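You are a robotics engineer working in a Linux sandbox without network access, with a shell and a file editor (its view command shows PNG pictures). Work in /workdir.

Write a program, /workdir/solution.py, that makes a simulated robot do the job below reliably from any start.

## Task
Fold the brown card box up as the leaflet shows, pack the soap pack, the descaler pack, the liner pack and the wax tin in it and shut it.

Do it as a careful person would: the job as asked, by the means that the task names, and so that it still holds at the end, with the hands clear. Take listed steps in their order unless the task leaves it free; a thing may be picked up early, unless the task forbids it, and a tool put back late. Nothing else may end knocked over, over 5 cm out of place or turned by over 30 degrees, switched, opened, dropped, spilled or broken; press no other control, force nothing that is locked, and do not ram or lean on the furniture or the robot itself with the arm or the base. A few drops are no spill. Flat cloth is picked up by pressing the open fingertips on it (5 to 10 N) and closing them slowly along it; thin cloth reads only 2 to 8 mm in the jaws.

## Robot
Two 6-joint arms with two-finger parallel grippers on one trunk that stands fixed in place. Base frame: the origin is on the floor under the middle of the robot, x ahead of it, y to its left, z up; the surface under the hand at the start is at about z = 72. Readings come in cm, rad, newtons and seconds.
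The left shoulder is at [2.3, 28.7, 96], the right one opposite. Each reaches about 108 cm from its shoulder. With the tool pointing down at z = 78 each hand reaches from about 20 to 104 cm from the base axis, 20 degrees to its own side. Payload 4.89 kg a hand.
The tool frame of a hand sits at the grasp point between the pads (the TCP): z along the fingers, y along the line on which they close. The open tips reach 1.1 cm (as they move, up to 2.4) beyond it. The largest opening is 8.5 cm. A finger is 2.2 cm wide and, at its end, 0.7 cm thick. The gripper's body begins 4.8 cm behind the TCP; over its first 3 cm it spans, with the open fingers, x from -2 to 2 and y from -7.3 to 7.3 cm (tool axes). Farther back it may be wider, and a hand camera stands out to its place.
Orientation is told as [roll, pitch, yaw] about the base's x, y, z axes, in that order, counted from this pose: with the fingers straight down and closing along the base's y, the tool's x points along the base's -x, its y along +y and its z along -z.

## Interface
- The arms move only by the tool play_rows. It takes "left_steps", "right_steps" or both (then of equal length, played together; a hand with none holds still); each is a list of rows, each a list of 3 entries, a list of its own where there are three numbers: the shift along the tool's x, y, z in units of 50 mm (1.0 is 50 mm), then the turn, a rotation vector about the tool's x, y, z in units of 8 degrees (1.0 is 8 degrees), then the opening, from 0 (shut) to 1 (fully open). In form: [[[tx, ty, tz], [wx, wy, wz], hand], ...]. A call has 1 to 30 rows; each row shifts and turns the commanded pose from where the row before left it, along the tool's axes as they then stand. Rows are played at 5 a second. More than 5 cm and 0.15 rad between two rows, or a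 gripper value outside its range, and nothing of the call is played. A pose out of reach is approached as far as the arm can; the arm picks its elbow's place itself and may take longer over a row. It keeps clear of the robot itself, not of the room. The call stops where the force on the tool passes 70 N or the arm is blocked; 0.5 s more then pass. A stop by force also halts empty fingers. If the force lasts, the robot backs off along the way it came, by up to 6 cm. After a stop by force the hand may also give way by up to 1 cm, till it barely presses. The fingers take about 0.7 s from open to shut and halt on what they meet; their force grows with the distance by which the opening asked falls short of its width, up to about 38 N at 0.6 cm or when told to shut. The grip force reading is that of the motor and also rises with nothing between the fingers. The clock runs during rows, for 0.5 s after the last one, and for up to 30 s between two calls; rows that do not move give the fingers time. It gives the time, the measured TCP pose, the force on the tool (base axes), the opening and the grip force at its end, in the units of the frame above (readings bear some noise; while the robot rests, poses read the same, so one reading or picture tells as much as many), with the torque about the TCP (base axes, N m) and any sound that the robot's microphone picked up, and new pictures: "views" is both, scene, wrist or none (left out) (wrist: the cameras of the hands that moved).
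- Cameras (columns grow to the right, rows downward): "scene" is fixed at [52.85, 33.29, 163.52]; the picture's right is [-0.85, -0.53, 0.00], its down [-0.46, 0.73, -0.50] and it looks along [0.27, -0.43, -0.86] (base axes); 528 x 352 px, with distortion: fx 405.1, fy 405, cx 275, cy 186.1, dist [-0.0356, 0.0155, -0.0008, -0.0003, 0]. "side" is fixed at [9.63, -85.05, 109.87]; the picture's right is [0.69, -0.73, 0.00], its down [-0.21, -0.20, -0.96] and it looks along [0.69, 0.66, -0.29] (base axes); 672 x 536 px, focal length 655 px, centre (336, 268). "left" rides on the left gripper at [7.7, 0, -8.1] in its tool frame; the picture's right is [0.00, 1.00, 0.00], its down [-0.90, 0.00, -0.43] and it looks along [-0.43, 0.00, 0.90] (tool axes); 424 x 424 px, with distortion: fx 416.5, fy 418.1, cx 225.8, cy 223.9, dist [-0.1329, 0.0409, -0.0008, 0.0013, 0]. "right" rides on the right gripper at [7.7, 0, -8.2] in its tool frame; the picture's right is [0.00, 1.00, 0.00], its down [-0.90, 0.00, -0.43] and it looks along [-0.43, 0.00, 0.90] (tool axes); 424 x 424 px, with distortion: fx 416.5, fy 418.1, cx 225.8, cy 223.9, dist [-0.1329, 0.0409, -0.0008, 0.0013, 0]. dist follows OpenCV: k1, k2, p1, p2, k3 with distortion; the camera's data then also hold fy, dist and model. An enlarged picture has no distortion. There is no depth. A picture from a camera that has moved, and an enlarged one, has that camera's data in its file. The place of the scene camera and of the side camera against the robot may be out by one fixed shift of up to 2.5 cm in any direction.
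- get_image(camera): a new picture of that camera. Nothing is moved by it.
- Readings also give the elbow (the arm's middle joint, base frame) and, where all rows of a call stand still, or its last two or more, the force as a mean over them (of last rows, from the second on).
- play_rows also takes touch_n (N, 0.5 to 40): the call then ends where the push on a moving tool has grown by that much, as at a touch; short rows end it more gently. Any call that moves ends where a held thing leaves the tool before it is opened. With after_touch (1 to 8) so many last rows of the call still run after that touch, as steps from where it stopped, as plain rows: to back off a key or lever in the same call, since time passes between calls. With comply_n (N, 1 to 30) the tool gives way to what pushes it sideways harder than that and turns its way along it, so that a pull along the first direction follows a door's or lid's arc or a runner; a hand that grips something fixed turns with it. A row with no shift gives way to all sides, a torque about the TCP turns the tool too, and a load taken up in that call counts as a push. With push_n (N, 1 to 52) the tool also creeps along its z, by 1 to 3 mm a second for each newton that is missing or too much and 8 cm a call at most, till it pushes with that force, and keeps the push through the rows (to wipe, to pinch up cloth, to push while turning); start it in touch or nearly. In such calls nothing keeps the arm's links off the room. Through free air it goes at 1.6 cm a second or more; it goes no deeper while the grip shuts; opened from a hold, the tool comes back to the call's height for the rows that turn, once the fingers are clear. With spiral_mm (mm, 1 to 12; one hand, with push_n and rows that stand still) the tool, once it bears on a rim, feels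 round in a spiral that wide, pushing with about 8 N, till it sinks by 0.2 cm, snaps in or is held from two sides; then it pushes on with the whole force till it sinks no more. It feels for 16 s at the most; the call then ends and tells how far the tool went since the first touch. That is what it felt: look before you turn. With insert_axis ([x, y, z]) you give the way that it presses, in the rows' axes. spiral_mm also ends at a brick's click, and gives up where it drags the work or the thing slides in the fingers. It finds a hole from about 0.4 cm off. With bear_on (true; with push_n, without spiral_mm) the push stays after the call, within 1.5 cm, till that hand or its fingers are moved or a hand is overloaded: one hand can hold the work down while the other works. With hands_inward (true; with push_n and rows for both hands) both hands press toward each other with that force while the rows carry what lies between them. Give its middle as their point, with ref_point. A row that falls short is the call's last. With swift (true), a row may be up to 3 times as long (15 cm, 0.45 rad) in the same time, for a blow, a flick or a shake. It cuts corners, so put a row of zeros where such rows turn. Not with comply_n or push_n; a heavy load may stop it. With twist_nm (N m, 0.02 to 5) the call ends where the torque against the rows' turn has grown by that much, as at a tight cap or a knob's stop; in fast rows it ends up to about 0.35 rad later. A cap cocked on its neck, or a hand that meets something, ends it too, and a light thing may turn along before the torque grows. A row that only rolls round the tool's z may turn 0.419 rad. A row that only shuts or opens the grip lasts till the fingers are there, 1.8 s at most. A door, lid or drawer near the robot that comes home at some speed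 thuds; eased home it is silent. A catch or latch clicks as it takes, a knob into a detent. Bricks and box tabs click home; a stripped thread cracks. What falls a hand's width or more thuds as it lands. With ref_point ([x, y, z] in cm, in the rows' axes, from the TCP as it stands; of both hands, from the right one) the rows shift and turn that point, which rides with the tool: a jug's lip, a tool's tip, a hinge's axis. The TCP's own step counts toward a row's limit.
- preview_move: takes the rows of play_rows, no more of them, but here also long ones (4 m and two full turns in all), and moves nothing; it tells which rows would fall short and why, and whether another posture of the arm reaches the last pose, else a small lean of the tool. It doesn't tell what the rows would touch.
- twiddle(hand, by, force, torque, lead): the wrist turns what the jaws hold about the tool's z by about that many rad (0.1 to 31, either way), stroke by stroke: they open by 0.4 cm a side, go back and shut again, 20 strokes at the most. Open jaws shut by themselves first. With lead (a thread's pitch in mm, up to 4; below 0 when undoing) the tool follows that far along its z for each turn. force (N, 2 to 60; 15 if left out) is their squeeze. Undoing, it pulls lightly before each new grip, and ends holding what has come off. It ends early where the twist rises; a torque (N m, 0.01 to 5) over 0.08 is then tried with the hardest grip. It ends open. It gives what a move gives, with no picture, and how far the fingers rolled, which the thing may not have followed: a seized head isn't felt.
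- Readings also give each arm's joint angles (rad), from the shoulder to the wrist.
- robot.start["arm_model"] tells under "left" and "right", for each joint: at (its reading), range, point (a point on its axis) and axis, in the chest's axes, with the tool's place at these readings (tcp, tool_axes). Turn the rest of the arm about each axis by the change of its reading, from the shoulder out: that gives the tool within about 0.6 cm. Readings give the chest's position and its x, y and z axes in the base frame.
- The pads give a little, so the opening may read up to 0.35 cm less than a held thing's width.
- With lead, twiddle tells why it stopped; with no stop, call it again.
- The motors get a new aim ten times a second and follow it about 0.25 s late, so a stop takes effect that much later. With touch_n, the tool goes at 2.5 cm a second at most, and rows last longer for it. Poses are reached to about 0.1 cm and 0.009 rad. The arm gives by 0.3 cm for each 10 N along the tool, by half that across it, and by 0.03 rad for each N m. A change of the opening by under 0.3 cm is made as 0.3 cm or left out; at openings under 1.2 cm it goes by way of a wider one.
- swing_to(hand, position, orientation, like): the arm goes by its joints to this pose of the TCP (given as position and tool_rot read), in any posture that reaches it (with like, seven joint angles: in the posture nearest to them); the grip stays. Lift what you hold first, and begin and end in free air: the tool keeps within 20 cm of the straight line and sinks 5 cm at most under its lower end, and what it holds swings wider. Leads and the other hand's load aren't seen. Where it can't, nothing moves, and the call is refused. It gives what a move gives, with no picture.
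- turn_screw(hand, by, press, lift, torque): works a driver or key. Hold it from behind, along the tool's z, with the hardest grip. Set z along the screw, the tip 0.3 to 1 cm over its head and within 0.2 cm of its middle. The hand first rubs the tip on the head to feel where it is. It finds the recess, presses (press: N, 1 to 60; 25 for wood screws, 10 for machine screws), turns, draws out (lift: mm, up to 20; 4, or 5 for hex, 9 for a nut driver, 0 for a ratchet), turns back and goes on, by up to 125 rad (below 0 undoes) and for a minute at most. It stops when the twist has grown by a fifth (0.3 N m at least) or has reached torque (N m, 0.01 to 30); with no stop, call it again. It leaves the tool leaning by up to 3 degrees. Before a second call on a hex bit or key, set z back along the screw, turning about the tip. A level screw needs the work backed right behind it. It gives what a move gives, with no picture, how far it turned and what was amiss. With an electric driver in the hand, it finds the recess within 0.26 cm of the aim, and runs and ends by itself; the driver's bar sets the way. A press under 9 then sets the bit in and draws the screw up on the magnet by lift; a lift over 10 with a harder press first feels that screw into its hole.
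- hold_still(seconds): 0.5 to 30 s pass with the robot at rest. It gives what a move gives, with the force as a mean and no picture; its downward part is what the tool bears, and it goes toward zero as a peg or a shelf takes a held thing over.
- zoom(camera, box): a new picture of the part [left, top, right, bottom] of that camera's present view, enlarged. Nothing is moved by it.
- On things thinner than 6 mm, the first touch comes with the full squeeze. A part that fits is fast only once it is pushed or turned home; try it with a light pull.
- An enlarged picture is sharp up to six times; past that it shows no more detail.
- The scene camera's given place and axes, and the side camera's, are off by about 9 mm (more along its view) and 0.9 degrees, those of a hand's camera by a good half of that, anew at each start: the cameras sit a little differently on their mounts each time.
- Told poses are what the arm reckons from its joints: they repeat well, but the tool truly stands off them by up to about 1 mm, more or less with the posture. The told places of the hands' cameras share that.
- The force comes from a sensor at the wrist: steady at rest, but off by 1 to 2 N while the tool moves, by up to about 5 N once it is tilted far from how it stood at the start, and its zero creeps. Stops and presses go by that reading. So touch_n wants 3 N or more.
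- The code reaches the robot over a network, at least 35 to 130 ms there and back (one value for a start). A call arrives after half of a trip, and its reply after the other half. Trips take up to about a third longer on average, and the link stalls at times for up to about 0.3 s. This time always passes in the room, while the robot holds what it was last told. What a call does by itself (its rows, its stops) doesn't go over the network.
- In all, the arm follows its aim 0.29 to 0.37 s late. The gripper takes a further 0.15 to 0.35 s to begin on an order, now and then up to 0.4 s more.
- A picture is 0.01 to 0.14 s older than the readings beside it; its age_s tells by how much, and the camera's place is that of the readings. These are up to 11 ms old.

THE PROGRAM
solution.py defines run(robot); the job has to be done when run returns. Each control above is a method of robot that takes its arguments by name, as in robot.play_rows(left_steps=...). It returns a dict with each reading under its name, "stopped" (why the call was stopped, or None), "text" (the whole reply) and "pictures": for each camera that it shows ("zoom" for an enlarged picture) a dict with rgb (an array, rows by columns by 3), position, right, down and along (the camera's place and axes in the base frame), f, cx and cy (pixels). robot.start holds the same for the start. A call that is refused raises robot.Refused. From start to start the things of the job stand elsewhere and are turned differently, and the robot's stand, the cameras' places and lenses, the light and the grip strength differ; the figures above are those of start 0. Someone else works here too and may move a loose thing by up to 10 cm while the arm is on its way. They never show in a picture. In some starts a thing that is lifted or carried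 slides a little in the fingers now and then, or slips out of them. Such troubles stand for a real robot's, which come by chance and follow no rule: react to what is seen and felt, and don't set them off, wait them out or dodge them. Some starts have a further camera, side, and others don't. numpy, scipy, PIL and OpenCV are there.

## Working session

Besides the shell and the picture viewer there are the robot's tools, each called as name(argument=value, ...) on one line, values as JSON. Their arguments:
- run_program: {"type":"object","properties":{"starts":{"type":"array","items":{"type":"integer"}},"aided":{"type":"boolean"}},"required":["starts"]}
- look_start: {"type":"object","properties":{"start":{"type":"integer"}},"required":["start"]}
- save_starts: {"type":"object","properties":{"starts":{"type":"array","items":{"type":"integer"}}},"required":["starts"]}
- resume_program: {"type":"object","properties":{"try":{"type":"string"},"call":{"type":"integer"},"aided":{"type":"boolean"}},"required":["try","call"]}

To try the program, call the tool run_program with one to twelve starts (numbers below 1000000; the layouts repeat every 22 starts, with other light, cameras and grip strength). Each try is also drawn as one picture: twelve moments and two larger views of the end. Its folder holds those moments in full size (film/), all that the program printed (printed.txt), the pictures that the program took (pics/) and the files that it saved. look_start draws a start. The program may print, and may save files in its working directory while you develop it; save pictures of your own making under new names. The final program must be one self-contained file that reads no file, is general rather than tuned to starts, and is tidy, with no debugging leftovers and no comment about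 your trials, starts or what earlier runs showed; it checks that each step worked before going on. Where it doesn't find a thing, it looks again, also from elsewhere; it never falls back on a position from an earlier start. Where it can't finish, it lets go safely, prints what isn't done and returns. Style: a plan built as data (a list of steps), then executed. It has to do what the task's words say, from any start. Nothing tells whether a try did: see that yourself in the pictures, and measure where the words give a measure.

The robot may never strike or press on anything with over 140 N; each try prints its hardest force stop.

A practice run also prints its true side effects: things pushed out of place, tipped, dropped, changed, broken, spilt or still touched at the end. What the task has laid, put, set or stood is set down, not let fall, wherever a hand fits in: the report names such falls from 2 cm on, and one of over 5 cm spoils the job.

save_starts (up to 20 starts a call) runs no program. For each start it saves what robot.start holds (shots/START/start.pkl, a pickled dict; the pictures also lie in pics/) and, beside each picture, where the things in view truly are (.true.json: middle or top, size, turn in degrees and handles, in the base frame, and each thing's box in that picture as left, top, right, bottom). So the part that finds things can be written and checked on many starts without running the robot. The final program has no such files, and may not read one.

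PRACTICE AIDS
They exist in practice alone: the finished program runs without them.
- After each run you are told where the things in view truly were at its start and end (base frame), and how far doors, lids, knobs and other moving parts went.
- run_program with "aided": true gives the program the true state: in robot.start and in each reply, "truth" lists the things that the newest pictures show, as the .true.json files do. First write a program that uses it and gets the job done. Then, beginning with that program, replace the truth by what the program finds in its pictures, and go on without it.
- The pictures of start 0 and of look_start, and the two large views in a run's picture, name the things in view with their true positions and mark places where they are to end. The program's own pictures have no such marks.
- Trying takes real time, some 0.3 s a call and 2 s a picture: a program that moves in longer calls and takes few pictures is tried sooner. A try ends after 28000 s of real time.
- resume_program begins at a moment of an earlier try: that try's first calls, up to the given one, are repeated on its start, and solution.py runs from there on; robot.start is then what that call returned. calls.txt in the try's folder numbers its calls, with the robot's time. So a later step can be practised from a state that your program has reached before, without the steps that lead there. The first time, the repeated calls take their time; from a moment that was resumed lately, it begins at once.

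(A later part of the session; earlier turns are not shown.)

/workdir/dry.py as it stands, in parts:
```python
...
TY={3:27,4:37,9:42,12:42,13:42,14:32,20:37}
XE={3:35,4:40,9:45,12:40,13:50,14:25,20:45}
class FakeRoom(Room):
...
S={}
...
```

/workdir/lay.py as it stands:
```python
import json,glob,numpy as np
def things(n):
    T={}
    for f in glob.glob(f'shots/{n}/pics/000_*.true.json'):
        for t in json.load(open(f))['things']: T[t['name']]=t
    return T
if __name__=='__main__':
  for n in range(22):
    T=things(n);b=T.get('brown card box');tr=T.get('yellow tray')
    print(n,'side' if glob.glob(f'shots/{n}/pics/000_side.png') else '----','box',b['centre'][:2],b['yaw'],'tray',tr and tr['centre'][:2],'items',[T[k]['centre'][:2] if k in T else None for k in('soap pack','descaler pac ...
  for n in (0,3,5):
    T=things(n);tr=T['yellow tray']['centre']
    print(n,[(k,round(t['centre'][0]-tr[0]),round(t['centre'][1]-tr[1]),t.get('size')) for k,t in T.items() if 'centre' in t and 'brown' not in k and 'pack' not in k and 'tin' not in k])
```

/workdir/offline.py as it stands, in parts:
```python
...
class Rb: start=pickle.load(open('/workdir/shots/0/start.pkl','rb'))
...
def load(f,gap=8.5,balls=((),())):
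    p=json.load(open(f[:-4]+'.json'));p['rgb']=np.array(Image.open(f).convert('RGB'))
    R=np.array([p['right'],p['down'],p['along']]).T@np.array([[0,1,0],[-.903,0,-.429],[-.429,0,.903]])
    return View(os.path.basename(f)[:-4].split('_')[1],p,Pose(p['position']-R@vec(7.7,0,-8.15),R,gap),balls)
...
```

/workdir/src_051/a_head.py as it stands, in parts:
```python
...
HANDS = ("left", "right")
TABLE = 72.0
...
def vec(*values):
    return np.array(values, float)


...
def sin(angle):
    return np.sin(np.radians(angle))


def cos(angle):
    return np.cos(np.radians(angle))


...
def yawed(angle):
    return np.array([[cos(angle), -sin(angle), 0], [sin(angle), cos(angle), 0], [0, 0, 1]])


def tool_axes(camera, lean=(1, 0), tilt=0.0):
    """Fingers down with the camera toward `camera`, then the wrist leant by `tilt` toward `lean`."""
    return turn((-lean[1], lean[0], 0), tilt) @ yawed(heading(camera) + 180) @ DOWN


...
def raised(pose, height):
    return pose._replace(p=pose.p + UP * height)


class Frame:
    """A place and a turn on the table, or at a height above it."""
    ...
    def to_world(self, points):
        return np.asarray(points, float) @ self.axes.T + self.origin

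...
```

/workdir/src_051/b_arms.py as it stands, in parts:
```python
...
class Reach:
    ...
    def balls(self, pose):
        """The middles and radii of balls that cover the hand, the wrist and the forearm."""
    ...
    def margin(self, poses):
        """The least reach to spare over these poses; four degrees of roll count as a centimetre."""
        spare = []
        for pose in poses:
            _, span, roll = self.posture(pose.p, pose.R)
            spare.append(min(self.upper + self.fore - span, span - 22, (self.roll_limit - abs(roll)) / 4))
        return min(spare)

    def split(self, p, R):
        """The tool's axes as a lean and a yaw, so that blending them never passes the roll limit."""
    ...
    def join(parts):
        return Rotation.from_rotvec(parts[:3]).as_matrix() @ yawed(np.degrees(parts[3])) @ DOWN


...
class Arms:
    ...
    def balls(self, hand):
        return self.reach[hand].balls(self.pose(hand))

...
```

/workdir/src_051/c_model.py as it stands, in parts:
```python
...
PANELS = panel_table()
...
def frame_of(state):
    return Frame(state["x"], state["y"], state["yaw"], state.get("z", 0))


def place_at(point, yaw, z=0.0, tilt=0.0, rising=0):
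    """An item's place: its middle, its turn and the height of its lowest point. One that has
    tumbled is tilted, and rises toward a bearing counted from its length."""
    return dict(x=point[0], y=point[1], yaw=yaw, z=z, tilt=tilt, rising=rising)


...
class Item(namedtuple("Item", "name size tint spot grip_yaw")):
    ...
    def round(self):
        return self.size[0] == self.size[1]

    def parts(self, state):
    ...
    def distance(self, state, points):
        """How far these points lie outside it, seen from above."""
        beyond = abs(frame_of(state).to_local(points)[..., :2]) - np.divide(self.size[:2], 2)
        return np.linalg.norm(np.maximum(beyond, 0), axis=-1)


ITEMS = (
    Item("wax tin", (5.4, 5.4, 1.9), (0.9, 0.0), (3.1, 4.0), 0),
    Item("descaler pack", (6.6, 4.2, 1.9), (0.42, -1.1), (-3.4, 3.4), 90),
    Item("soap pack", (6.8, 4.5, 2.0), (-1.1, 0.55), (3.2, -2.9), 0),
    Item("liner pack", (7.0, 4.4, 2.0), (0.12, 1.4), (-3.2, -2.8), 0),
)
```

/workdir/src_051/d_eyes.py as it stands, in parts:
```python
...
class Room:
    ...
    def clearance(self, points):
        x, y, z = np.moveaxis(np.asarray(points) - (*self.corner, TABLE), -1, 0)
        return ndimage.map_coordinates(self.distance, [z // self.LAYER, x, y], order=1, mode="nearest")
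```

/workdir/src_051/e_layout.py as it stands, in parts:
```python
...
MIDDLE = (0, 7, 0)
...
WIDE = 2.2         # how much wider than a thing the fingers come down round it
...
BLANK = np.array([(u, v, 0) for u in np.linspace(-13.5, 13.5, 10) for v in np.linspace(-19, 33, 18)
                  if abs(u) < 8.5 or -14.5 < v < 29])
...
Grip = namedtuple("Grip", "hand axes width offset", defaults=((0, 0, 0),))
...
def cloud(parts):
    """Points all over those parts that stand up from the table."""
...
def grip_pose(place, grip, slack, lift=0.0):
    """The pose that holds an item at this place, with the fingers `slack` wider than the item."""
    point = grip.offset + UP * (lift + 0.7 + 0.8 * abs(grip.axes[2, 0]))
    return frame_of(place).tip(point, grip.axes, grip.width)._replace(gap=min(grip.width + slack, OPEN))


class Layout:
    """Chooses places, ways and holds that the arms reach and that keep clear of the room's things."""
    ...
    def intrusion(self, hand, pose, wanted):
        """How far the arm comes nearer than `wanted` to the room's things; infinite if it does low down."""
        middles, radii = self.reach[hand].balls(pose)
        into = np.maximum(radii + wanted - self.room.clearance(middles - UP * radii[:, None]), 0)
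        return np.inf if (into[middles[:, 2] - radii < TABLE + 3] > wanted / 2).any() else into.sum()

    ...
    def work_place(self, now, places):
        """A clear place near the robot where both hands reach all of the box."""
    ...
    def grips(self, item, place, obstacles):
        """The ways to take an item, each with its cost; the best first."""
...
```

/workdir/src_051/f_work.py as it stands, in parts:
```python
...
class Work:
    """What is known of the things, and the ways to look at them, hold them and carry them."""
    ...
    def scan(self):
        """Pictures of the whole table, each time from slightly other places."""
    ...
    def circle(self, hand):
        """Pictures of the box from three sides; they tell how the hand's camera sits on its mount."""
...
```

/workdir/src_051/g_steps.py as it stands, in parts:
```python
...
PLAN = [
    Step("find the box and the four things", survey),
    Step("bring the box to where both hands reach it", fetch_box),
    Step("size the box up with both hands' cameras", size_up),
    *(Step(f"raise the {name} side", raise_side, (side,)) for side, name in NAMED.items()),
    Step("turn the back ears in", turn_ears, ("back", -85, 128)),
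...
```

```bash
cd /workdir && cat > t_mc.py <<'E'
"""dry run on made-up layouts"""
import sys
args=sys.argv[1:];__name__='x';sys.argv=sys.argv[:1]
exec(open('/workdir/dry.py').read())
def made(seed):
    g=np.random.default_rng(seed)
    while True:
        n=g.integers(22);TT=lay.things(n);b=TT['brown card box'];tr=TT.get('yellow tray')
        xe,ty=(tr['centre'][0]-14.6,tr['centre'][1]) if tr else (TT['lift rod']['centre'][0]-33.4,TT['lift rod']['centre'][1]+2.3) if 'lift rod' in TT else (XE[n],TY[n])
        room=FakeRoom(xe,ty)
        for _ in range(50):
            mid=Frame(*b['centre'][:2],b['yaw']).to_world(MIDDLE)[:2]+g.uniform(-6,6,2);yaw=g.uniform(0,360) if g.random()<.4 else g.uniform(60,270)
            F=Frame(*(mid-(yawed(yaw)@MIDDLE)[:2]),yaw);P=F.to_world(BLANK)
            if P[:,0].min()>xe+1 and room.clearance(P).min()>2 and mid[0]<89: break
        else: continue
        places={}
        for it in ITEMS:
            for _ in range(500):
                p=place_at((xe+g.uniform(14,55),ty+g.uniform(-50,-15)),g.uniform(-180,180));o=frame_of(p).origin
                if o[0]<104 and it.distance(p,P).min()>1.5 and room.clearance([o])[0]>6 and all(np.linalg.norm(frame_of(q).origin-o)>8.3 for q in places.values()):
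                    places[it]=p;break
        if len(places)==4: return n,xe,ty,room,F,places
for seed in (map(int,args[1:]) if args[0]=='=' else range(*map(int,args))):
    n,xe,ty,room,F,places=made(seed);t0=time.time()
    Rb.start=pickle.load(open(f'/workdir/shots/{n}/start.pkl','rb'))
    w=W[0]=Work(Rb());S.update(t=0,bad=[],log=[],lim=dict(m=.3,ap=1,room=0),rod=vec(xe+33,ty-2.3))
    w.box.update(x=F.origin[0],y=F.origin[1],yaw=F.yaw);w.places=places
    head=f'{seed} n={n} xe={xe:.0f} ty={ty:.0f} mid={F.to_world(MIDDLE)[:2].round()} yaw={F.yaw:.0f}'
    st=PLAN[0]
    try:
        w.scan();w.circle('right');w.layout=Layout(w.arms.reach,room);w.home=w.layout.work_place(w.frame,w.places)
        for st in PLAN[1:]:
            if st.action in (fetch_box,pack): st.action(w,*st.arguments)
            if st.action is fetch_box:
                w.box.update({k:90 for k in PANELS if k.endswith(('side','ear','wing'))});w.box.update({'front wall':90,'wall top':84,'inner wall':95,'flap':47})
    except Trouble as e: S['bad'].append(f'TROUBLE {st.title}: {e}')
    print(head,f'cpu={time.time()-t0:.0f}',' '.join(x for x in S['log'] if x[0]!='[' or float(x.split('z')[1].split()[0])>7),list(dict.fromkeys(S['bad'])),flush=True)
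E
export OMP_NUM_THREADS=1 OPENBLAS_NUM_THREADS=1
(timeout 560 python3 t_mc.py 0 60 > v/mc0.txt 2>&1 &) ; timeout 560 python3 t_mc.py 60 120 > v/mc1.txt 2>&1; cat v/mc0.txt v/mc1.txt | cut -c1-330
```

```text
0 n=18 xe=45 ty=42 mid=[ 75. -37.] yaw=293 cpu=6 wal20 wal0 del0 sol0 lil20 lir0 ['room=-0.9 take/take/pack ball16 at [72. 39. 99.] r5.5 rod [78. 40.]', 'room=-0.9 carry/put/pack ball16 at [72. 39. 99.] r5.5 rod [78. 40.]']
1 n=10 xe=40 ty=47 mid=[ 76. -29.] yaw=125 cpu=6 del0 lil0 wal0 del0 sol0 lil0 []
2 n=18 xe=45 ty=42 mid=[ 75. -27.] yaw=216 cpu=6 sol0 wal20 war0 del0 sol0 lil0 ['room=-3.2 take/take/pack ball16 at [78. 36. 99.] r5.5 rod [78. 40.]', 'room=-3.2 carry/put/pack ball16 at [78. 36. 99.] r5.5 rod [78. 40.]']
3 n=17 xe=50 ty=27 mid=[ 77. -27.] yaw=1 cpu=7 sor20 lil0 war32 war0 der42 der0 sol0 lil0 ['room=-4.3 take/take/pack ball16 at [80. 24. 99.] r5.5 rod [83. 25.]', 'room=-4.3 carry/put/pack ball16 at [80. 24. 99.] r5.5 rod [83. 25.]']
4 n=15 xe=30 ty=42 mid=[ 83. -29.] yaw=272 cpu=7 wal0 del0 sol0 wal0 der0 sor0 lil0 []
5 n=14 xe=25 ty=32 mid=[ 58. -35.] yaw=19 cpu=7 wal0 sol0 lil0 wal0 der0 sol0 lil0 []
6 n=9 xe=35 ty=52 mid=[ 85. -21.] yaw=245 cpu=6 wal0 del0 wal0 del0 sol0 lil0 []
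7 n=20 xe=50 ty=37 mid=[ 87. -28.] yaw=108 cpu=6 del0 lil0 wal32 wal0 del0 sol0 lil0 ['drag', 'room=-1.8 take/take/pack ball16 at [81. 30. 99.] r5.5 rod [83. 35.]', 'room=-1.8 carry/put/pack ball16 at [81. 30. 99.] r5.5 rod [83. 35.]']
8 n=15 xe=30 ty=42 mid=[ 86. -32.] yaw=39 cpu=9 wal0 del0 sol0 lil0 wal0 del0 sol0 lil0 ['drag']
9 n=9 xe=35 ty=52 mid=[ 81. -22.] yaw=210 cpu=7 del0 sol0 wal0 del0 sol0 lil0 []
10 n=17 xe=50 ty=27 mid=[ 72. -26.] yaw=185 cpu=7 lir0 wal0 del32 [L11 hi4 z12.0 1s] del0 sor20 sor0 lir0 ['room=-3.0 take/take/set_aside ball15 at [79. 26. 98.] r5.5 rod [83. 25.]', 'room=-3.0 take/take/set_aside ball15 at [79. 26. 94.] r5.5 rod [83. 25.]', 'room=-3.0 take/take/set_aside ball15 at [79. 26. 90.] r5.5 rod [83. 25
11 n=2 xe=50 ty=37 mid=[ 79. -23.] yaw=341 cpu=7 del0 wal20 wal0 del0 sor42 sol0 lil0 ['room=-1.8 take/take/pack ball16 at [81. 30. 99.] r5.5 rod [83. 35.]', 'room=-1.8 carry/put/pack ball16 at [81. 30. 99.] r5.5 rod [83. 35.]']
12 n=13 xe=50 ty=42 mid=[ 88. -29.] yaw=126 cpu=8 sor0 wal0 del32 [L10 hi4 z12.0 1s] del0 sol0 lil0 ['drag', 'room=-1.8 take/take/set_aside ball16 at [79. 36. 98.] r5.5 rod [83. 40.]', 'room=-1.8 take/take/set_aside ball16 at [79. 36. 94.] r5.5 rod [83. 40.]', 'room=-1.8 take/take/set_aside ball16 at [79. 36. 90.] r5.5 rod [83. 
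13 n=19 xe=40 ty=27 mid=[ 65. -30.] yaw=28 cpu=7 war20 wal0 del0 sor0 lir0 []
14 n=3 xe=40 ty=37 mid=[ 69. -31.] yaw=195 cpu=7 del0 sol0 war0 del0 sol0 lil0 ['room=-5.9 take/take/pack ball16 at [72. 35. 99.] r5.5 rod [73. 35.]', 'room=-5.9 carry/put/pack ball16 at [72. 35. 99.] r5.5 rod [73. 35.]']
15 n=20 xe=50 ty=37 mid=[ 86. -33.] yaw=206 cpu=7 wal0 wal0 del0 sol32 sol0 lil32 lil0 ['drag']
16 n=11 xe=45 ty=42 mid=[ 77. -28.] yaw=224 cpu=7 lil0 wal0 der0 sol32 sol0 lil0 ['room=-2.2 take/take/pack ball16 at [74. 37. 99.] r5.5 rod [78. 40.]', 'room=-2.2 carry/put/pack ball16 at [74. 37. 99.] r5.5 rod [78. 40.]']
17 n=16 xe=45 ty=42 mid=[ 75. -24.] yaw=204 cpu=6 wal0 wal0 del0 sol20 sol0 lil0 []
18 n=19 xe=40 ty=27 mid=[ 64. -36.] yaw=349 cpu=7 lil0 wal0 del0 sor0 lir0 ['room=-0.4 put/set_aside/clear_way ball16 at [67. 26. 99.] r5.5 rod [73. 25.]', 'room=-0.4 let_go/put/set_aside ball16 at [67. 26. 99.] r5.5 rod [73. 25.]', 'room=-2.3 take/take/pack ball16 at [78. 24. 99.] r5.5 rod [73. 25.]', 'room=-2.3 carry/put/pack 
19 n=12 xe=40 ty=52 mid=[ 83. -27.] yaw=112 cpu=6 lil0 wal0 del0 sol0 lil0 []
20 n=19 xe=40 ty=27 mid=[ 63. -34.] yaw=331 cpu=8 wal0 sol0 war0 der0 sol0 lir32 lil0 ['room=-0.4 put/set_aside/clear_way ball16 at [67. 26. 99.] r5.5 rod [73. 25.]', 'room=-0.4 let_go/put/set_aside ball16 at [67. 26. 98.] r5.5 rod [73. 25.]', 'room=-3.5 take/take/pack ball16 at [77. 24. 99.] r5.5 rod [73. 25.]', 'room=-3.5 carr
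21 n=6 xe=35 ty=47 mid=[ 79. -26.] yaw=227 cpu=7 wal0 del0 sol0 lil0 ['room=-5.0 take/take/pack ball16 at [66. 45. 99.] r5.5 rod [68. 45.]', 'room=-5.0 carry/put/pack ball16 at [66. 45. 99.] r5.5 rod [68. 45.]']
22 n=16 xe=45 ty=42 mid=[ 75. -24.] yaw=71 cpu=6 wal0 del0 sol20 sol0 lil0 []
23 n=0 xe=40 ty=37 mid=[ 81. -41.] yaw=258 cpu=7 wal0 del0 wal0 del0 sol0 lir20 lir0 ['room=-0.4 take/take/pack ball16 at [73. 28. 99.] r5.5 rod [73. 35.]', 'room=-0.4 carry/put/pack ball16 at [73. 28. 99.] r5.5 rod [73. 35.]']
24 n=8 xe=50 ty=47 mid=[ 75. -28.] yaw=178 cpu=6 wal0 del20 del0 sol0 lil0 ['room=-0.4 take/take/pack ball16 at [78. 41. 99.] r5.5 rod [83. 45.]', 'room=-0.4 carry/put/pack ball16 at [78. 41. 99.] r5.5 rod [83. 45.]']
25 n=11 xe=45 ty=42 mid=[ 72. -27.] yaw=1 cpu=7 del0 wal20 wal0 del0 sol0 lil0 ['room=-0.6 take/take/pack ball16 at [78. 33. 99.] r5.5 rod [78. 40.]', 'room=-0.6 carry/put/pack ball16 at [78. 33. 99.] r5.5 rod [78. 40.]']
26 n=18 xe=45 ty=42 mid=[ 78. -29.] yaw=200 cpu=6 wal0 wal0 del20 del0 sol0 lir42 lir0 []
27 n=0 xe=40 ty=37 mid=[ 80. -44.] yaw=106 cpu=10 wal20 wal0 del0 sol0 lir0 ['drag']
28 n=14 xe=25 ty=32 mid=[ 59. -32.] yaw=18 cpu=7 wal0 der0 sor0 wal0 del0 sor0 lil0 []
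29 n=20 xe=50 ty=37 mid=[ 82. -31.] yaw=47 cpu=9 wal0 wal0 del0 sol20 sor0 liX liX ['drag', 'room=-4.3 take/take/pack ball16 at [81. 36. 99.] r5.5 rod [83. 35.]', 'room=-4.3 carry/put/pack ball16 at [81. 36. 99.] r5.5 rod [83. 35.]', 'TROUBLE pack the liner pack: no hand reaches the liner pack']
30 n=2 xe=50 ty=37 mid=[ 78. -20.] yaw=144 cpu=6 wal20 wal0 del0 sol0 lil32 [L14 hi8 z12.0 1s] lil0 ['room=-0.3 take/take/pack ball16 at [77. 33. 99.] r5.5 rod [83. 35.]', 'room=-0.3 carry/put/pack ball16 at [77. 33. 99.] r5.5 rod [83. 35.]', 'room=-4.3 take/take/set_aside ball16 at [83. 37. 99.] r5.5 rod [83. 35.]', 'room=-4.3 
31 n=12 xe=40 ty=52 mid=[ 72. -22.] yaw=202 cpu=7 lil0 wal20 wal0 del0 [L58 hi14 z12.0 1s] sol0 lil0 []
32 n=19 xe=40 ty=27 mid=[ 67. -28.] yaw=234 cpu=6 del0 sor0 war0 del0 sor0 lil0 []
33 n=19 xe=40 ty=27 mid=[ 65. -31.] yaw=205 cpu=6 sol0 war0 del0 sor0 lir20 lil0 ['room=-0.4 put/set_aside/clear_way ball16 at [67. 26. 99.] r5.5 rod [73. 25.]', 'room=-0.4 let_go/put/set_aside ball16 at [67. 26. 99.] r5.5 rod [73. 25.]']
34 n=1 xe=50 ty=47 mid=[ 89. -24.] yaw=169 cpu=8 wal32 wal0 del0 sol0 lil20 lil0 ['drag']
35 n=2 xe=50 ty=37 mid=[ 79. -14.] yaw=352 cpu=8 sol20 wal0 del0 sol0 lil32 [L12 hi4 z12.0 1s] lil0 ['room=-6.1 take/take/pack ball16 at [82. 35. 99.] r5.5 rod [83. 35.]', 'room=-6.1 carry/put/pack ball16 at [82. 35. 99.] r5.5 rod [83. 35.]', 'room=-1.3 take/take/set_aside ball16 at [81. 29. 98.] r5.5 rod [83. 35.]', 'room=-1.3 
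36 n=8 xe=50 ty=47 mid=[ 75. -24.] yaw=203 cpu=5 lil0 wal0 del0 sol32 sol0 lil0 []
37 n=3 xe=40 ty=37 mid=[ 73. -39.] yaw=127 cpu=6 del0 wal0 del0 sor0 lil0 []
38 n=5 xe=40 ty=57 mid=[ 70. -14.] yaw=256 cpu=6 lil0 wal0 del0 sol0 lil0 []
39 n=21 xe=40 ty=27 mid=[ 60. -37.] yaw=352 cpu=7 del0 war0 der0 sor0 lil0 []
40 n=12 xe=40 ty=52 mid=[ 80. -19.] yaw=249 cpu=6 lil0 wal0 del0 sol0 lil0 []
41 n=14 xe=25 ty=32 mid=[ 58. -40.] yaw=238 cpu=7 wal0 del0 sor0 lil0 wal0 del0 sor0 lil0 []
42 n=1 xe=50 ty=47 mid=[ 84. -24.] yaw=80 cpu=6 wal0 wal0 del32 del0 sol0 lil0 ['drag']
43 n=11 xe=45 ty=42 mid=[ 72. -29.] yaw=183 cpu=7 wal0 del0 sol32 sol0 lil32 [L19 hi3 z12.0 1s] lil0 ['room=-1.3 take/take/pack ball16 at [74. 35. 99.] r5.5 rod [78. 40.]', 'room=-1.3 carry/put/pack ball16 at [74. 35. 99.] r5.5 rod [78. 40.]']
44 n=14 xe=25 ty=32 mid=[ 59. -39.] yaw=244 cpu=7 war0 sol0 lil0 war0 del0 sol0 lil0 []
45 n=20 xe=50 ty=37 mid=[ 83. -28.] yaw=167 cpu=5 lil0 wal20 wal0 del0 soX soX ['drag', 'room=-3.3 take/take/pack ball16 at [81. 32. 99.] r5.5 rod [83. 35.]', 'room=-3.3 carry/put/pack ball16 at [81. 32. 99.] r5.5 rod [83. 35.]', 'TROUBLE pack the soap pack: no hand reaches the soap pack']
46 n=11 xe=45 ty=42 mid=[ 73. -22.] yaw=167 cpu=6 del0 wal0 del0 sol32 sol0 lil0 ['room=-3.1 take/take/pack ball16 at [81. 37. 99.] r5.5 rod [78. 40.]', 'room=-3.1 carry/put/pack ball16 at [81. 37. 99.] r5.5 rod [78. 40.]']
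47 n=2 xe=50 ty=37 mid=[ 77. -18.] yaw=348 cpu=7 sol0 wal20 wal0 del0 sol0 lil32 [L39 hi3 z12.0 1s] lil0 ['room=-4.5 take/take/pack ball16 at [85. 33. 99.] r5.5 rod [83. 35.]', 'room=-4.5 carry/put/pack ball16 at [85. 33. 99.] r5.5 rod [83. 35.]', 'room=-0.8 take/take/set_aside ball16 at [83. 29. 98.] r5.5 rod [83. 35.]', 'room=
48 n=2 xe=50 ty=37 mid=[ 75. -18.] yaw=197 cpu=6 sol0 wal32 wal0 der20 der0 sol0 lil0 []
49 n=0 xe=40 ty=37 mid=[ 71. -34.] yaw=167 cpu=6 wal0 wal0 del0 sol0 lil0 ['room=-3.5 take/take/pack ball16 at [74. 31. 99.] r5.5 rod [73. 35.]', 'room=-3.5 carry/put/pack ball16 at [74. 31. 99.] r5.5 rod [73. 35.]']
50 n=17 xe=50 ty=27 mid=[ 80. -29.] yaw=110 cpu=11 waX sor0 lil0 waX waX wal0 del0 sor0 lil0 []
51 n=8 xe=50 ty=47 mid=[ 79. -30.] yaw=104 cpu=6 sol0 wal0 del20 del0 sol0 lil0 []
52 n=21 xe=40 ty=27 mid=[ 59. -33.] yaw=174 cpu=8 wal0 del0 wal0 del0 sol0 lir20 lir0 ['room=-4.9 take/take/pack ball16 at [73. 27. 99.] r5.5 rod [73. 25.]', 'room=-4.9 carry/put/pack ball16 at [73. 27. 99.] r5.5 rod [73. 25.]']
53 n=16 xe=45 ty=42 mid=[ 72. -30.] yaw=216 cpu=6 war0 del20 del0 sol20 sol0 lil0 []
54 n=6 xe=35 ty=47 mid=[ 78. -33.] yaw=78 cpu=7 wal0 del0 sol0 lil0 ['drag']
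55 n=21 xe=40 ty=27 mid=[ 59. -35.] yaw=177 cpu=7 der0 sol20 war0 der0 sol0 lir0 []
56 n=8 xe=50 ty=47 mid=[ 70. -23.] yaw=174 cpu=6 wal0 del0 sol0 lil32 lil0 ['room=-1.3 take/take/pack ball16 at [78. 41. 99.] r5.5 rod [83. 45.]', 'room=-1.3 carry/put/pack ball16 at [78. 41. 99.] r5.5 rod [83. 45.]', 'room=-3.9 take/take/pack ball16 at [81. 42. 99.] r5.5 rod [83. 45.]', 'room=-3.9 carry/put/pack ball16 at [81. 
57 n=1 xe=50 ty=47 mid=[ 85. -24.] yaw=142 cpu=8 wal0 wal0 del0 sol0 lil0 ['drag']
58 n=11 xe=45 ty=42 mid=[ 82. -26.] yaw=304 cpu=6 wal0 wal0 del0 sol0 lil0 ['room=-0.2 take/take/pack ball16 at [71. 38. 99.] r5.5 rod [78. 40.]', 'room=-0.2 carry/put/pack ball16 at [71. 38. 99.] r5.5 rod [78. 40.]']
59 n=17 xe=50 ty=27 mid=[ 80. -34.] yaw=67 cpu=11 wal0 der0 lir0 der0 wal0 der0 sol32 sol0 lir0 ['room=-0.5 put/set_aside/clear_way ball16 at [77. 23. 99.] r5.5 rod [83. 25.]', 'room=-0.5 let_go/put/set_aside ball16 at [77. 23. 98.] r5.5 rod [83. 25.]', 'drag', 'room=-0.5 take/take/pack ball16 at [77. 23. 99.] r5.5 rod [83. 25.]
60 n=3 xe=40 ty=37 mid=[ 71. -28.] yaw=143 cpu=8 wal0 wal0 del0 sol0 lil20 [L34 hi12 z12.0 1s] lil0 ['room=-0.9 take/take/pack ball16 at [70. 29. 99.] r5.5 rod [73. 35.]', 'room=-0.9 carry/put/pack ball16 at [70. 29. 99.] r5.5 rod [73. 35.]', 'room=-1.9 take/take/set_aside ball16 at [78. 34. 98.] r5.5 rod [73. 35.]', 'room=-6.5 
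61 n=9 xe=35 ty=52 mid=[ 87. -22.] yaw=151 cpu=8 del0 lil0 lil0 wal0 del0 sol0 lil0 ['drag']
62 n=9 xe=35 ty=52 mid=[ 86. -20.] yaw=250 cpu=6 sol0 lil0 wal0 del0 sol0 lil0 []
63 n=10 xe=40 ty=47 mid=[ 77. -29.] yaw=102 cpu=6 wal0 sol0 wal0 del0 sol0 lil0 []
64 n=11 xe=45 ty=42 mid=[ 78. -28.] yaw=309 cpu=6 wal0 wal0 del0 sol20 sol0 lil0 []
65 n=3 xe=40 ty=37 mid=[ 71. -35.] yaw=339 cpu=7 wal0 del0 wal0 del0 sol0 lil0 ['room=-1.8 take/take/pack ball16 at [68. 36. 99.] r5.5 rod [73. 35.]', 'room=-1.8 carry/put/pack ball16 at [68. 36. 99.] r5.5 rod [73. 35.]']
66 n=20 xe=50 ty=37 mid=[ 85. -37.] yaw=159 cpu=6 war20 sol0 lil0 wal0 del0 sol0 lil0 ['drag']
67 n=17 xe=50 ty=27 mid=[ 75. -32.] yaw=32 cpu=8 lil0 war32 war0 del32 [L30 hi4 z12.0 1s] der0 sor20 sor0 lil0 ['room=-0.0 put/set_aside/clear_way ball16 at [77. 21. 99.] r5.5 rod [83. 25.]', 'room=-0.0 let_go/put/set_aside ball16 at [77. 21. 99.] r5.5 rod [83. 25.]', 'drag', 'room=-2.7 take/take/set_aside ball16 at [79. 25. 98.
68 n=10 xe=40 ty=47 mid=[ 75. -23.] yaw=265 cpu=6 sol0 wal0 del0 sol0 lil0 ['room=-5.0 take/take/pack ball16 at [74. 43. 99.] r5.5 rod [73. 45.]', 'room=-5.0 carry/put/pack ball16 at [74. 43. 99.] r5.5 rod [73. 45.]']
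69 n=1 xe=50 ty=47 mid=[ 86. -24.] yaw=160 cpu=6 wal20 wal0 del0 sol0 lil0 ['drag', 'room=-6.0 take/take/pack ball16 at [83. 44. 99.] r5.5 rod [83. 45.]', 'room=-6.0 carry/put/pack ball16 at [83. 44. 99.] r5.5 rod [83. 45.]']
70 n=14 xe=25 ty=32 mid=[ 57. -37.] yaw=215 cpu=7 wal0 del0 sol0 lil0 wal0 del0 sol0 lil0 ['ap=0.2 hold/make_handle/fetch_box', 'ap=0.0 hold/make_handle/fetch_box', 'ap=0.0 raise_edge/make_handle/fetch_box', 'ap=0.3 watch/make_handle/fetch_box']
71 n=20 xe=50 ty=37 mid=[ 83. -28.] yaw=103 cpu=6 wal0 del0 sor32 wal0 del0 sol0 lil0 ['drag', 'room=-0.2 take/take/pack ball16 at [82. 28. 99.] r5.5 rod [83. 35.]', 'room=-0.2 carry/put/pack ball16 at [82. 28. 99.] r5.5 rod [83. 35.]']
72 n=20 xe=50 ty=37 mid=[ 80. -31.] yaw=105 cpu=6 wal42 wal0 del20 del0 sol0 lir20 lir0 ['room=-0.3 take/take/pack ball16 at [80. 29. 99.] r5.5 rod [83. 35.]', 'room=-0.3 carry/put/pack ball16 at [80. 29. 99.] r5.5 rod [83. 35.]']
73 n=18 xe=45 ty=42 mid=[ 75. -34.] yaw=106 cpu=7 sol0 lil0 wal0 del20 del0 sol0 lil0 ['room=-0.8 take/take/pack ball16 at [82. 35. 99.] r5.5 rod [78. 40.]', 'room=-0.8 carry/put/pack ball16 at [82. 35. 99.] r5.5 rod [78. 40.]']
74 n=4 xe=40 ty=37 mid=[ 81. -27.] yaw=179 cpu=8 del0 sol0 lil0 wal20 wal0 del0 sol0 lil0 ['drag']
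75 n=14 xe=25 ty=32 mid=[ 58. -30.] yaw=242 cpu=7 wal0 sol0 wal0 der0 sol0 lir0 []
76 n=12 xe=40 ty=52 mid=[ 83. -22.] yaw=76 cpu=7 del0 sol0 wal0 del0 sol0 lil0 ['drag']
77 n=1 xe=50 ty=47 mid=[ 86. -31.] yaw=115 cpu=8 wal0 del20 del0 sol32 [L9 hi3 z12.0 1s] sol0 lil0 ['drag', 'room=-0.2 take/take/set_aside ball16 at [77. 48. 98.] r5.5 rod [83. 45.]', 'room=-0.2 take/take/set_aside ball16 at [77. 48. 94.] r5.5 rod [83. 45.]', 'room=-0.2 take/take/set_aside ball16 at [77. 48. 90.] r5.5 rod [83. 4
78 n=16 xe=45 ty=42 mid=[ 74. -28.] yaw=138 cpu=7 lil20 wal0 del0 sol0 lil0 ['room=-0.9 take/take/pack ball16 at [82. 35. 99.] r5.5 rod [78. 40.]', 'room=-0.9 carry/put/pack ball16 at [82. 35. 99.] r5.5 rod [78. 40.]']
79 n=2 xe=50 ty=37 mid=[ 78. -21.] yaw=218 cpu=7 wal0 wal0 der20 der0 sol32 [L22 hi7 z12.0 1s] sol0 lil0 ['room=-5.3 take/take/set_aside ball15 at [82. 34. 99.] r5.5 rod [83. 35.]', 'room=-5.3 take/take/set_aside ball15 at [82. 34. 95.] r5.5 rod [83. 35.]', 'room=-5.3 take/take/set_aside ball15 at [82. 34. 91.] r5.5 rod [83. 35.
80 n=19 xe=40 ty=27 mid=[ 61. -31.] yaw=180 cpu=8 wal0 del0 wal0 del0 sor0 lil0 []
81 n=1 xe=50 ty=47 mid=[ 82. -23.] yaw=153 cpu=7 lil0 wal0 del20 del0 sol0 lil0 ['drag']
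82 n=15 xe=30 ty=42 mid=[ 83. -31.] yaw=311 cpu=8 wal0 del0 sol0 lil0 war0 del0 sol0 lil0 []
83 n=16 xe=45 ty=42 mid=[ 70. -28.] yaw=206 cpu=6 wal0 del0 sol42 sol0 lil0 ['room=-3.2 take/take/pack ball16 at [75. 37. 99.] r5.5 rod [78. 40.]', 'room=-3.2 carry/put/pack ball16 at [75. 37. 99.] r5.5 rod [78. 40.]', 'room=-0.0 take/take/pack ball16 at [75. 34. 99.] r5.5 rod [78. 40.]', 'room=-0.0 carry/put/pack ball16 at [75.
84 n=14 xe=25 ty=32 mid=[ 59. -32.] yaw=108 cpu=7 war0 del0 sol0 lil0 war0 del0 sol0 lil0 []
85 n=15 xe=30 ty=42 mid=[ 81. -34.] yaw=285 cpu=7 wal0 sol0 war0 del0 sol0 lil0 []
86 n=21 xe=40 ty=27 mid=[ 60. -31.] yaw=175 cpu=7 wal0 war0 der0 sor20 sor0 lir20 lir0 ['room=-0.4 put/set_aside/clear_way ball16 at [67. 26. 99.] r5.5 rod [73. 25.]', 'room=-0.4 let_go/put/set_aside ball16 at [67. 26. 98.] r5.5 rod [73. 25.]']
87 n=13 xe=50 ty=42 mid=[ 87. -30.] yaw=150 cpu=8 wal0 sol0 wal0 del20 del0 sol0 lil32 lil0 ['drag', 'room=-2.5 take/take/pack ball16 at [82. 35. 99.] r5.5 rod [83. 40.]', 'room=-2.5 carry/put/pack ball16 at [82. 35. 99.] r5.5 rod [83. 40.]']
88 n=11 xe=45 ty=42 mid=[ 80. -21.] yaw=199 cpu=6 wal0 del20 del0 sol0 lil0 ['room=-1.1 take/take/pack ball16 at [72. 40. 99.] r5.5 rod [78. 40.]', 'room=-1.1 carry/put/pack ball16 at [72. 40. 99.] r5.5 rod [78. 40.]']
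89 n=18 xe=45 ty=42 mid=[ 81. -28.] yaw=194 cpu=7 lil0 wal20 wal0 der32 der0 sol20 sol0 lil0 ['room=-0.2 take/take/pack ball16 at [81. 33. 99.] r5.5 rod [78. 40.]', 'room=-0.2 carry/put/pack ball16 at [81. 33. 99.] r5.5 rod [78. 40.]']
90 n=14 xe=25 ty=32 mid=[ 57. -35.] yaw=206 cpu=8 wal0 del0 sol0 lil0 [L57 hi3 z12.0 1s] wal0 del0 sol0 lil0 ['ap=-0.4 hold/make_handle/fetch_box', 'ap=-0.5 hold/make_handle/fetch_box', 'ap=-0.5 raise_edge/make_handle/fetch_box']
91 n=16 xe=45 ty=42 mid=[ 74. -24.] yaw=301 cpu=6 wal32 wal0 del0 sol0 lil0 ['room=-0.3 take/take/pack ball16 at [84. 37. 99.] r5.5 rod [78. 40.]', 'room=-0.3 carry/put/pack ball16 at [84. 37. 99.] r5.5 rod [78. 40.]']
92 n=9 xe=35 ty=52 mid=[ 83. -24.] yaw=128 cpu=8 wal0 lil0 wal0 del0 sol0 lil0 ['drag', 'room=-4.4 take/take/pack ball16 at [71. 49. 99.] r5.5 rod [68. 50.]', 'room=-4.4 carry/put/pack ball16 at [71. 49. 99.] r5.5 rod [68. 50.]']
93 n=21 xe=40 ty=27 mid=[ 58. -27.] yaw=184 cpu=7 war0 lil0 war0 del0 sor0 lir0 []
94 n=0 xe=40 ty=37 mid=[ 80. -35.] yaw=119 cpu=7 wal0 lil0 wal0 del0 sol0 lil0 ['drag', 'room=-0.5 take/take/pack ball16 at [79. 32. 99.] r5.5 rod [73. 35.]', 'room=-0.5 carry/put/pack ball16 at [79. 32. 99.] r5.5 rod [73. 35.]']
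95 n=9 xe=35 ty=52 mid=[ 83. -26.] yaw=121 cpu=7 wal0 del0 sol0 lil0 ['drag']
96 n=18 xe=45 ty=42 mid=[ 80. -31.] yaw=172 cpu=7 del0 lil0 wal32 wal0 del0 sol20 sol0 lil0 ['drag']
97 n=3 xe=40 ty=37 mid=[ 70. -33.] yaw=98 cpu=7 del0 sol0 lil0 war0 del0 sol0 lil0 []
98 n=7 xe=55 ty=42 mid=[ 81. -33.] yaw=31 cpu=7 wal0 del0 wal0 del0 sol0 lil20 lil0 ['drag']
99 n=21 xe=40 ty=27 mid=[ 56. -35.] yaw=180 cpu=6 lil0 war0 der0 sor0 lil0 []
100 n=16 xe=45 ty=42 mid=[ 70. -30.] yaw=351 cpu=6 wal0 del20 del0 sol0 lil0 ['room=-0.7 take/take/pack ball16 at [75. 34. 99.] r5.5 rod [78. 40.]', 'room=-0.7 carry/put/pack ball16 at [75. 34. 99.] r5.5 rod [78. 40.]']
101 n=6 xe=35 ty=47 mid=[ 76. -25.] yaw=122 cpu=7 wal0 del20 del0 sol0 lil0 []
102 n=9 xe=35 ty=52 mid=[ 85. -20.] yaw=247 cpu=7 lil0 wal0 del0 sol0 lil0 []
103 n=12 xe=40 ty=52 mid=[ 83. -26.] yaw=91 cpu=7 del0 sol0 wal0 del0 sol0 lil0 ['drag']
104 n=15 xe=30 ty=42 mid=[ 82. -31.] yaw=220 cpu=7 del0 sol0 wal0 der0 sol0 lil0 []
105 n=6 xe=35 ty=47 mid=[ 74. -23.] yaw=189 cpu=7 wal0 del0 sol0 wal0 del0 sol0 lil0 []
106 n=12 xe=40 ty=52 mid=[ 72. -28.] yaw=263 cpu=7 wal0 del0 lil0 wal0 del0 sol0 lil0 []
107 n=2 xe=50 ty=37 mid=[ 74. -18.] yaw=163 cpu=6 wal0 del0 sor32 sor0 lil20 lil0 ['room=-5.4 take/take/pack ball16 at [84. 35. 99.] r5.5 rod [83. 35.]', 'room=-5.4 carry/put/pack ball16 at [84. 35. 99.] r5.5 rod [83. 35.]', 'room=-1.8 take/take/pack ball16 at [81. 30. 99.] r5.5 rod [83. 35.]', 'room=-1.8 carry/put/pack ball16 a
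108 n=0 xe=40 ty=37 mid=[ 78. -42.] yaw=86 cpu=11 wal0 del0 wal0 del0 sol0 lil32 lil0 ['drag']
109 n=12 xe=40 ty=52 mid=[ 82. -21.] yaw=216 cpu=7 wal0 wal0 del0 sol0 lil0 ['room=-0.2 take/take/pack ball16 at [75. 43. 99.] r5.5 rod [73. 50.]', 'room=-0.2 carry/put/pack ball16 at [75. 43. 99.] r5.5 rod [73. 50.]']
110 n=13 xe=50 ty=42 mid=[ 83. -23.] yaw=110 cpu=6 wal0 del0 wal0 del0 sol0 lil32 lil0 []
111 n=10 xe=40 ty=47 mid=[ 67. -25.] yaw=221 cpu=6 wal0 del0 sol0 lil0 []
112 n=4 xe=40 ty=37 mid=[ 84. -25.] yaw=28 cpu=9 del0 wal0 del0 sol0 lil20 lil0 ['drag', 'room=-1.0 take/take/pack ball16 at [79. 35. 99.] r5.5 rod [73. 35.]', 'room=-1.0 carry/put/pack ball16 at [79. 35. 99.] r5.5 rod [73. 35.]']
113 n=6 xe=35 ty=47 mid=[ 80. -28.] yaw=120 cpu=7 wal0 lil0 wal0 del0 sol0 lil0 []
114 n=3 xe=40 ty=37 mid=[ 66. -34.] yaw=188 cpu=7 sol0 lil0 wal0 der0 sol0 lil0 []
115 n=13 xe=50 ty=42 mid=[ 84. -25.] yaw=60 cpu=9 wal0 lil0 wal0 del0 sol32 sol0 lil0 ['drag', 'room=-4.1 take/take/pack ball16 at [82. 37. 99.] r5.5 rod [83. 40.]', 'room=-4.1 carry/put/pack ball16 at [82. 37. 99.] r5.5 rod [83. 40.]']
116 n=5 xe=40 ty=57 mid=[ 77. -11.] yaw=167 cpu=6 sol0 wal0 del0 sol0 lil0 []
117 n=2 xe=50 ty=37 mid=[ 70. -17.] yaw=185 cpu=7 wal32 wal0 der32 der0 sol42 [L15 hi6 z12.0 1s] sol0 lil32 lil0 ['room=-4.3 take/take/pack ball16 at [81. 33. 99.] r5.5 rod [83. 35.]', 'room=-4.3 carry/put/pack ball16 at [81. 33. 99.] r5.5 rod [83. 35.]', 'room=-4.3 take/take/set_aside ball16 at [85. 33. 98.] r5.5 rod [83. 35.]'
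118 n=8 xe=50 ty=47 mid=[ 77. -25.] yaw=269 cpu=6 wal20 wal0 del0 sol0 lil32 lil0 ['room=-2.5 take/take/pack ball16 at [81. 41. 99.] r5.5 rod [83. 45.]', 'room=-2.5 carry/put/pack ball16 at [81. 41. 99.] r5.5 rod [83. 45.]']
119 n=9 xe=35 ty=52 mid=[ 86. -20.] yaw=272 cpu=7 wal0 wal0 del0 sol0 lil0 []
```

```bash
cd /workdir && cat > t_mc2.py <<'E'
import sys
sys.argv=['x','=']
exec(open('/workdir/t_mc.py').read())
for seed,k in ((29,3),(45,2),(50,0)):
    n,xe,ty,room,F,places=made(seed);it=ITEMS[k];p=places[it]
    Rb.start=pickle.load(open(f'/workdir/shots/{n}/start.pkl','rb'));w=Work(Rb());L=Layout(w.arms.reach,room)
    print(seed,xe,ty,it.name,{k:round(v) for k,v in p.items()},[(round(q['x']),round(q['y'])) for q in places.values()])
    obs=cloud([i.parts(q)[0] for i,q in places.items() if i!=it])
    print([(round(c,1),g.hand,round(np.degrees(np.arccos(-g.axes[2,2])))) for c,g in L.grips(it,p,obs)])
    for hand,bearing,tilt in itertools.product(HANDS,range(0,360,90),(20,32,42)):
        way=(cos(bearing),sin(bearing));g=Grip(hand,tool_axes(way,way,tilt),it.size[0 if bearing%180 else 1]);pose=grip_pose(p,g,WIDE)
        sp=L.reach[hand].margin([pose,raised(pose,9)])
        if sp>-2:
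            m,r=L.reach[hand].balls(pose);print('  ',hand,bearing,tilt,round(sp,1),'free',np.min(cdist(m,obs).min(1)-r).round(1),'low',((m[:,2]-r)[r>2].min()-TABLE).round(1),L.intrusion(hand,pose,1))
E
python3 t_mc2.py
```

```text
29 50.00000000000001 37.0 liner pack {'x': 103, 'y': -2, 'yaw': -2, 'z': 0, 'tilt': 0, 'rising': 0} [(65, 1), (89, 21), (90, -6), (103, -2)]
[]
   left 180 42 -0.4 free 0.6 low 2.3 0.0
   right 180 32 -1.2 free 2.6 low 4.5 0.0
   right 180 42 0.7 free 0.6 low 2.3 0.0
45 50.00000000000001 37.0 soap pack {'x': 104, 'y': 3, 'yaw': 112, 'z': 0, 'tilt': 0, 'rising': 0} [(96, 15), (81, 10), (104, 3), (66, -9)]
[]
   right 90 42 -0.8 free 4.2 low 1.9 0.0
50 49.99999999999999 27.0 wax tin {'x': 67, 'y': -15, 'yaw': -92, 'z': 0, 'tilt': 0, 'rising': 0} [(67, -15), (83, 4), (75, -7), (74, 7)]
[(np.float64(0.0), 'left', 0), (np.float64(0.3), 'left', 0), (np.float64(0.4), 'left', 0), (np.float64(0.6), 'left', 0), (np.float64(0.7), 'left', 0), (np.float64(1.0), 'left', 0), (np.float64(1.0), 'left', 0), (np.float64(1.2), 'right', 0), (np.float64(1.2), 'right', 0), (np.float64(1.3), 'left', 0), (np.float64(1.4), 'left', 0), (np.float64(1.5), 'right', 0), (np.float64(1.5), 'right', 0), (np.float64(1.6), 'left', 0), (np.float64(1.7), 'left', 0), (np.float64(1.8), 'right', 0), (np.float64(1.8), 'right', 0), (np.float64(2.2), 'right', 0), (np.float64(2.2), 'right', 0), (np.float64(2.5), 'right', 0), (np.float64(2.5), 'right', 0), (np.float64(3.4), 'left', 20), (np.float64(3.7), 'left', 20), (np.float64(3.7), 'left', 20), (np.float64(4.0), 'left', 20), (np.float64(4.1), 'left', 20), (np.float64(4.1), 'right', 0), (np.float64(4.4), 'left', 20), (np.float64(4.4), 'left', 20), (np.float64(4.5), 'right', 20), (np.float64(4.5), 'right', 20), (np.float64(4.6), 'right',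 0), (np.float64(4.7), 'left', 20), (np.float64(4.9), 'right', 20), (np.float64(4.9), 'right', 20), (np.float64(5.2), 'right', 20), (np.float64(5.3), 'right', 20), (np.float64(5.4), 'left', 32), (np.float64(5.6), 'right', 20), (np.float64(5.6), 'right', 20), (np.float64(5.7), 'left', 32), (np.float64(5.7), 'left', 32), (np.float64(5.9), 'right', 20), (np.float64(5.9), 'right', 20), (np.float64(6.0), 'left', 32), (np.float64(6.1), 'left', 32), (np.float64(6.4), 'left', 32), (np.float64(6.4), 'left', 20), (np.float64(6.5), 'left', 32), (np.float64(6.5), 'right', 32), (np.float64(6.5), 'right', 32), (np.float64(6.9), 'right', 32), (np.float64(6.9), 'right', 32), (np.float64(7.0), 'left', 42), (np.float64(7.3), 'right', 32), (np.float64(7.3), 'right', 32), (np.float64(7.4), 'left', 42), (np.float64(7.7), 'right', 32), (np.float64(7.7), 'right', 32), (np.float64(7.7), 'left', 42), (np.float64(7.8), 'left', 20), (np.float64(7.8), 'left', 42), (np.float64(7.8), 'left', 32), (np.float64(8.0), 'right', 32), (np.float64(8.0), 'right', 32), (np.float64(8.1), 'right', 20), (np.float64(8.2), 'right', 42), (np.float64(8.2), 'right', 42), (np.float64(8.3), 'left', 42), (np.float64(8.5), 'right', 20), (np.float64(8.5), 'right', 42), (np.float64(8.6), 'right', 42), (np.float64(9.0), 'right', 42), (np.float64(9.0), 'right', 42), (np.float64(9.4), 'right', 42), (np.float64(9.4), 'right', 42), (np.float64(9.7), 'right', 42), (np.float64(10.7), 'right', 32), (np.float64(11.0), 'right', 32), (np.float64(11.6), 'left', 42), (np.float64(13.1), 'right', 42), (np.float64(16.2), 'right', 42), (np.float64(24.4), 'left', 42)]
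   left 0 20 2.3 free 5.6 low 5.9 0.0
   left 0 32 -1.6 free 5.8 low 4.3 0.0
   left 90 20 1.3 free 3.4 low 5.9 0.0
   left 180 20 14.8 free 4.1 low 5.9 0.0
   left 180 32 17.9 free 3.5 low 4.3 0.0
   left 180 42 19.6 free 2.9 low 2.1 0.0
   left 270 20 15.5 free 4.8 low 5.9 0.0
   left 270 32 18.5 free 5.1 low 4.3 0.0
   left 270 42 19.7 free 5.2 low 2.1 0.0
   right 0 20 22.9 free 5.6 low 5.9 0.0
   right 0 32 21.7 free 5.8 low 4.3 0.0
   right 0 42 20.6 free 6.0 low 2.1 0.0
   right 90 20 1.7 free 3.4 low 5.9 0.0
   right 90 32 1.2 free 2.9 low 4.3 0.0
   right 90 42 0.8 free 2.5 low 2.1 0.0
   right 180 20 15.6 free 4.1 low 5.9 0.0
   right 180 32 14.0 free 3.5 low 4.3 0.0
   right 180 42 12.5 free 2.9 low 2.1 0.0
   right 270 20 25.5 free 4.8 low 5.9 0.0
   right 270 32 22.1 free 5.1 low 4.3 0.0
   right 270 42 19.8 free 5.2 low 2.1 0.0
```

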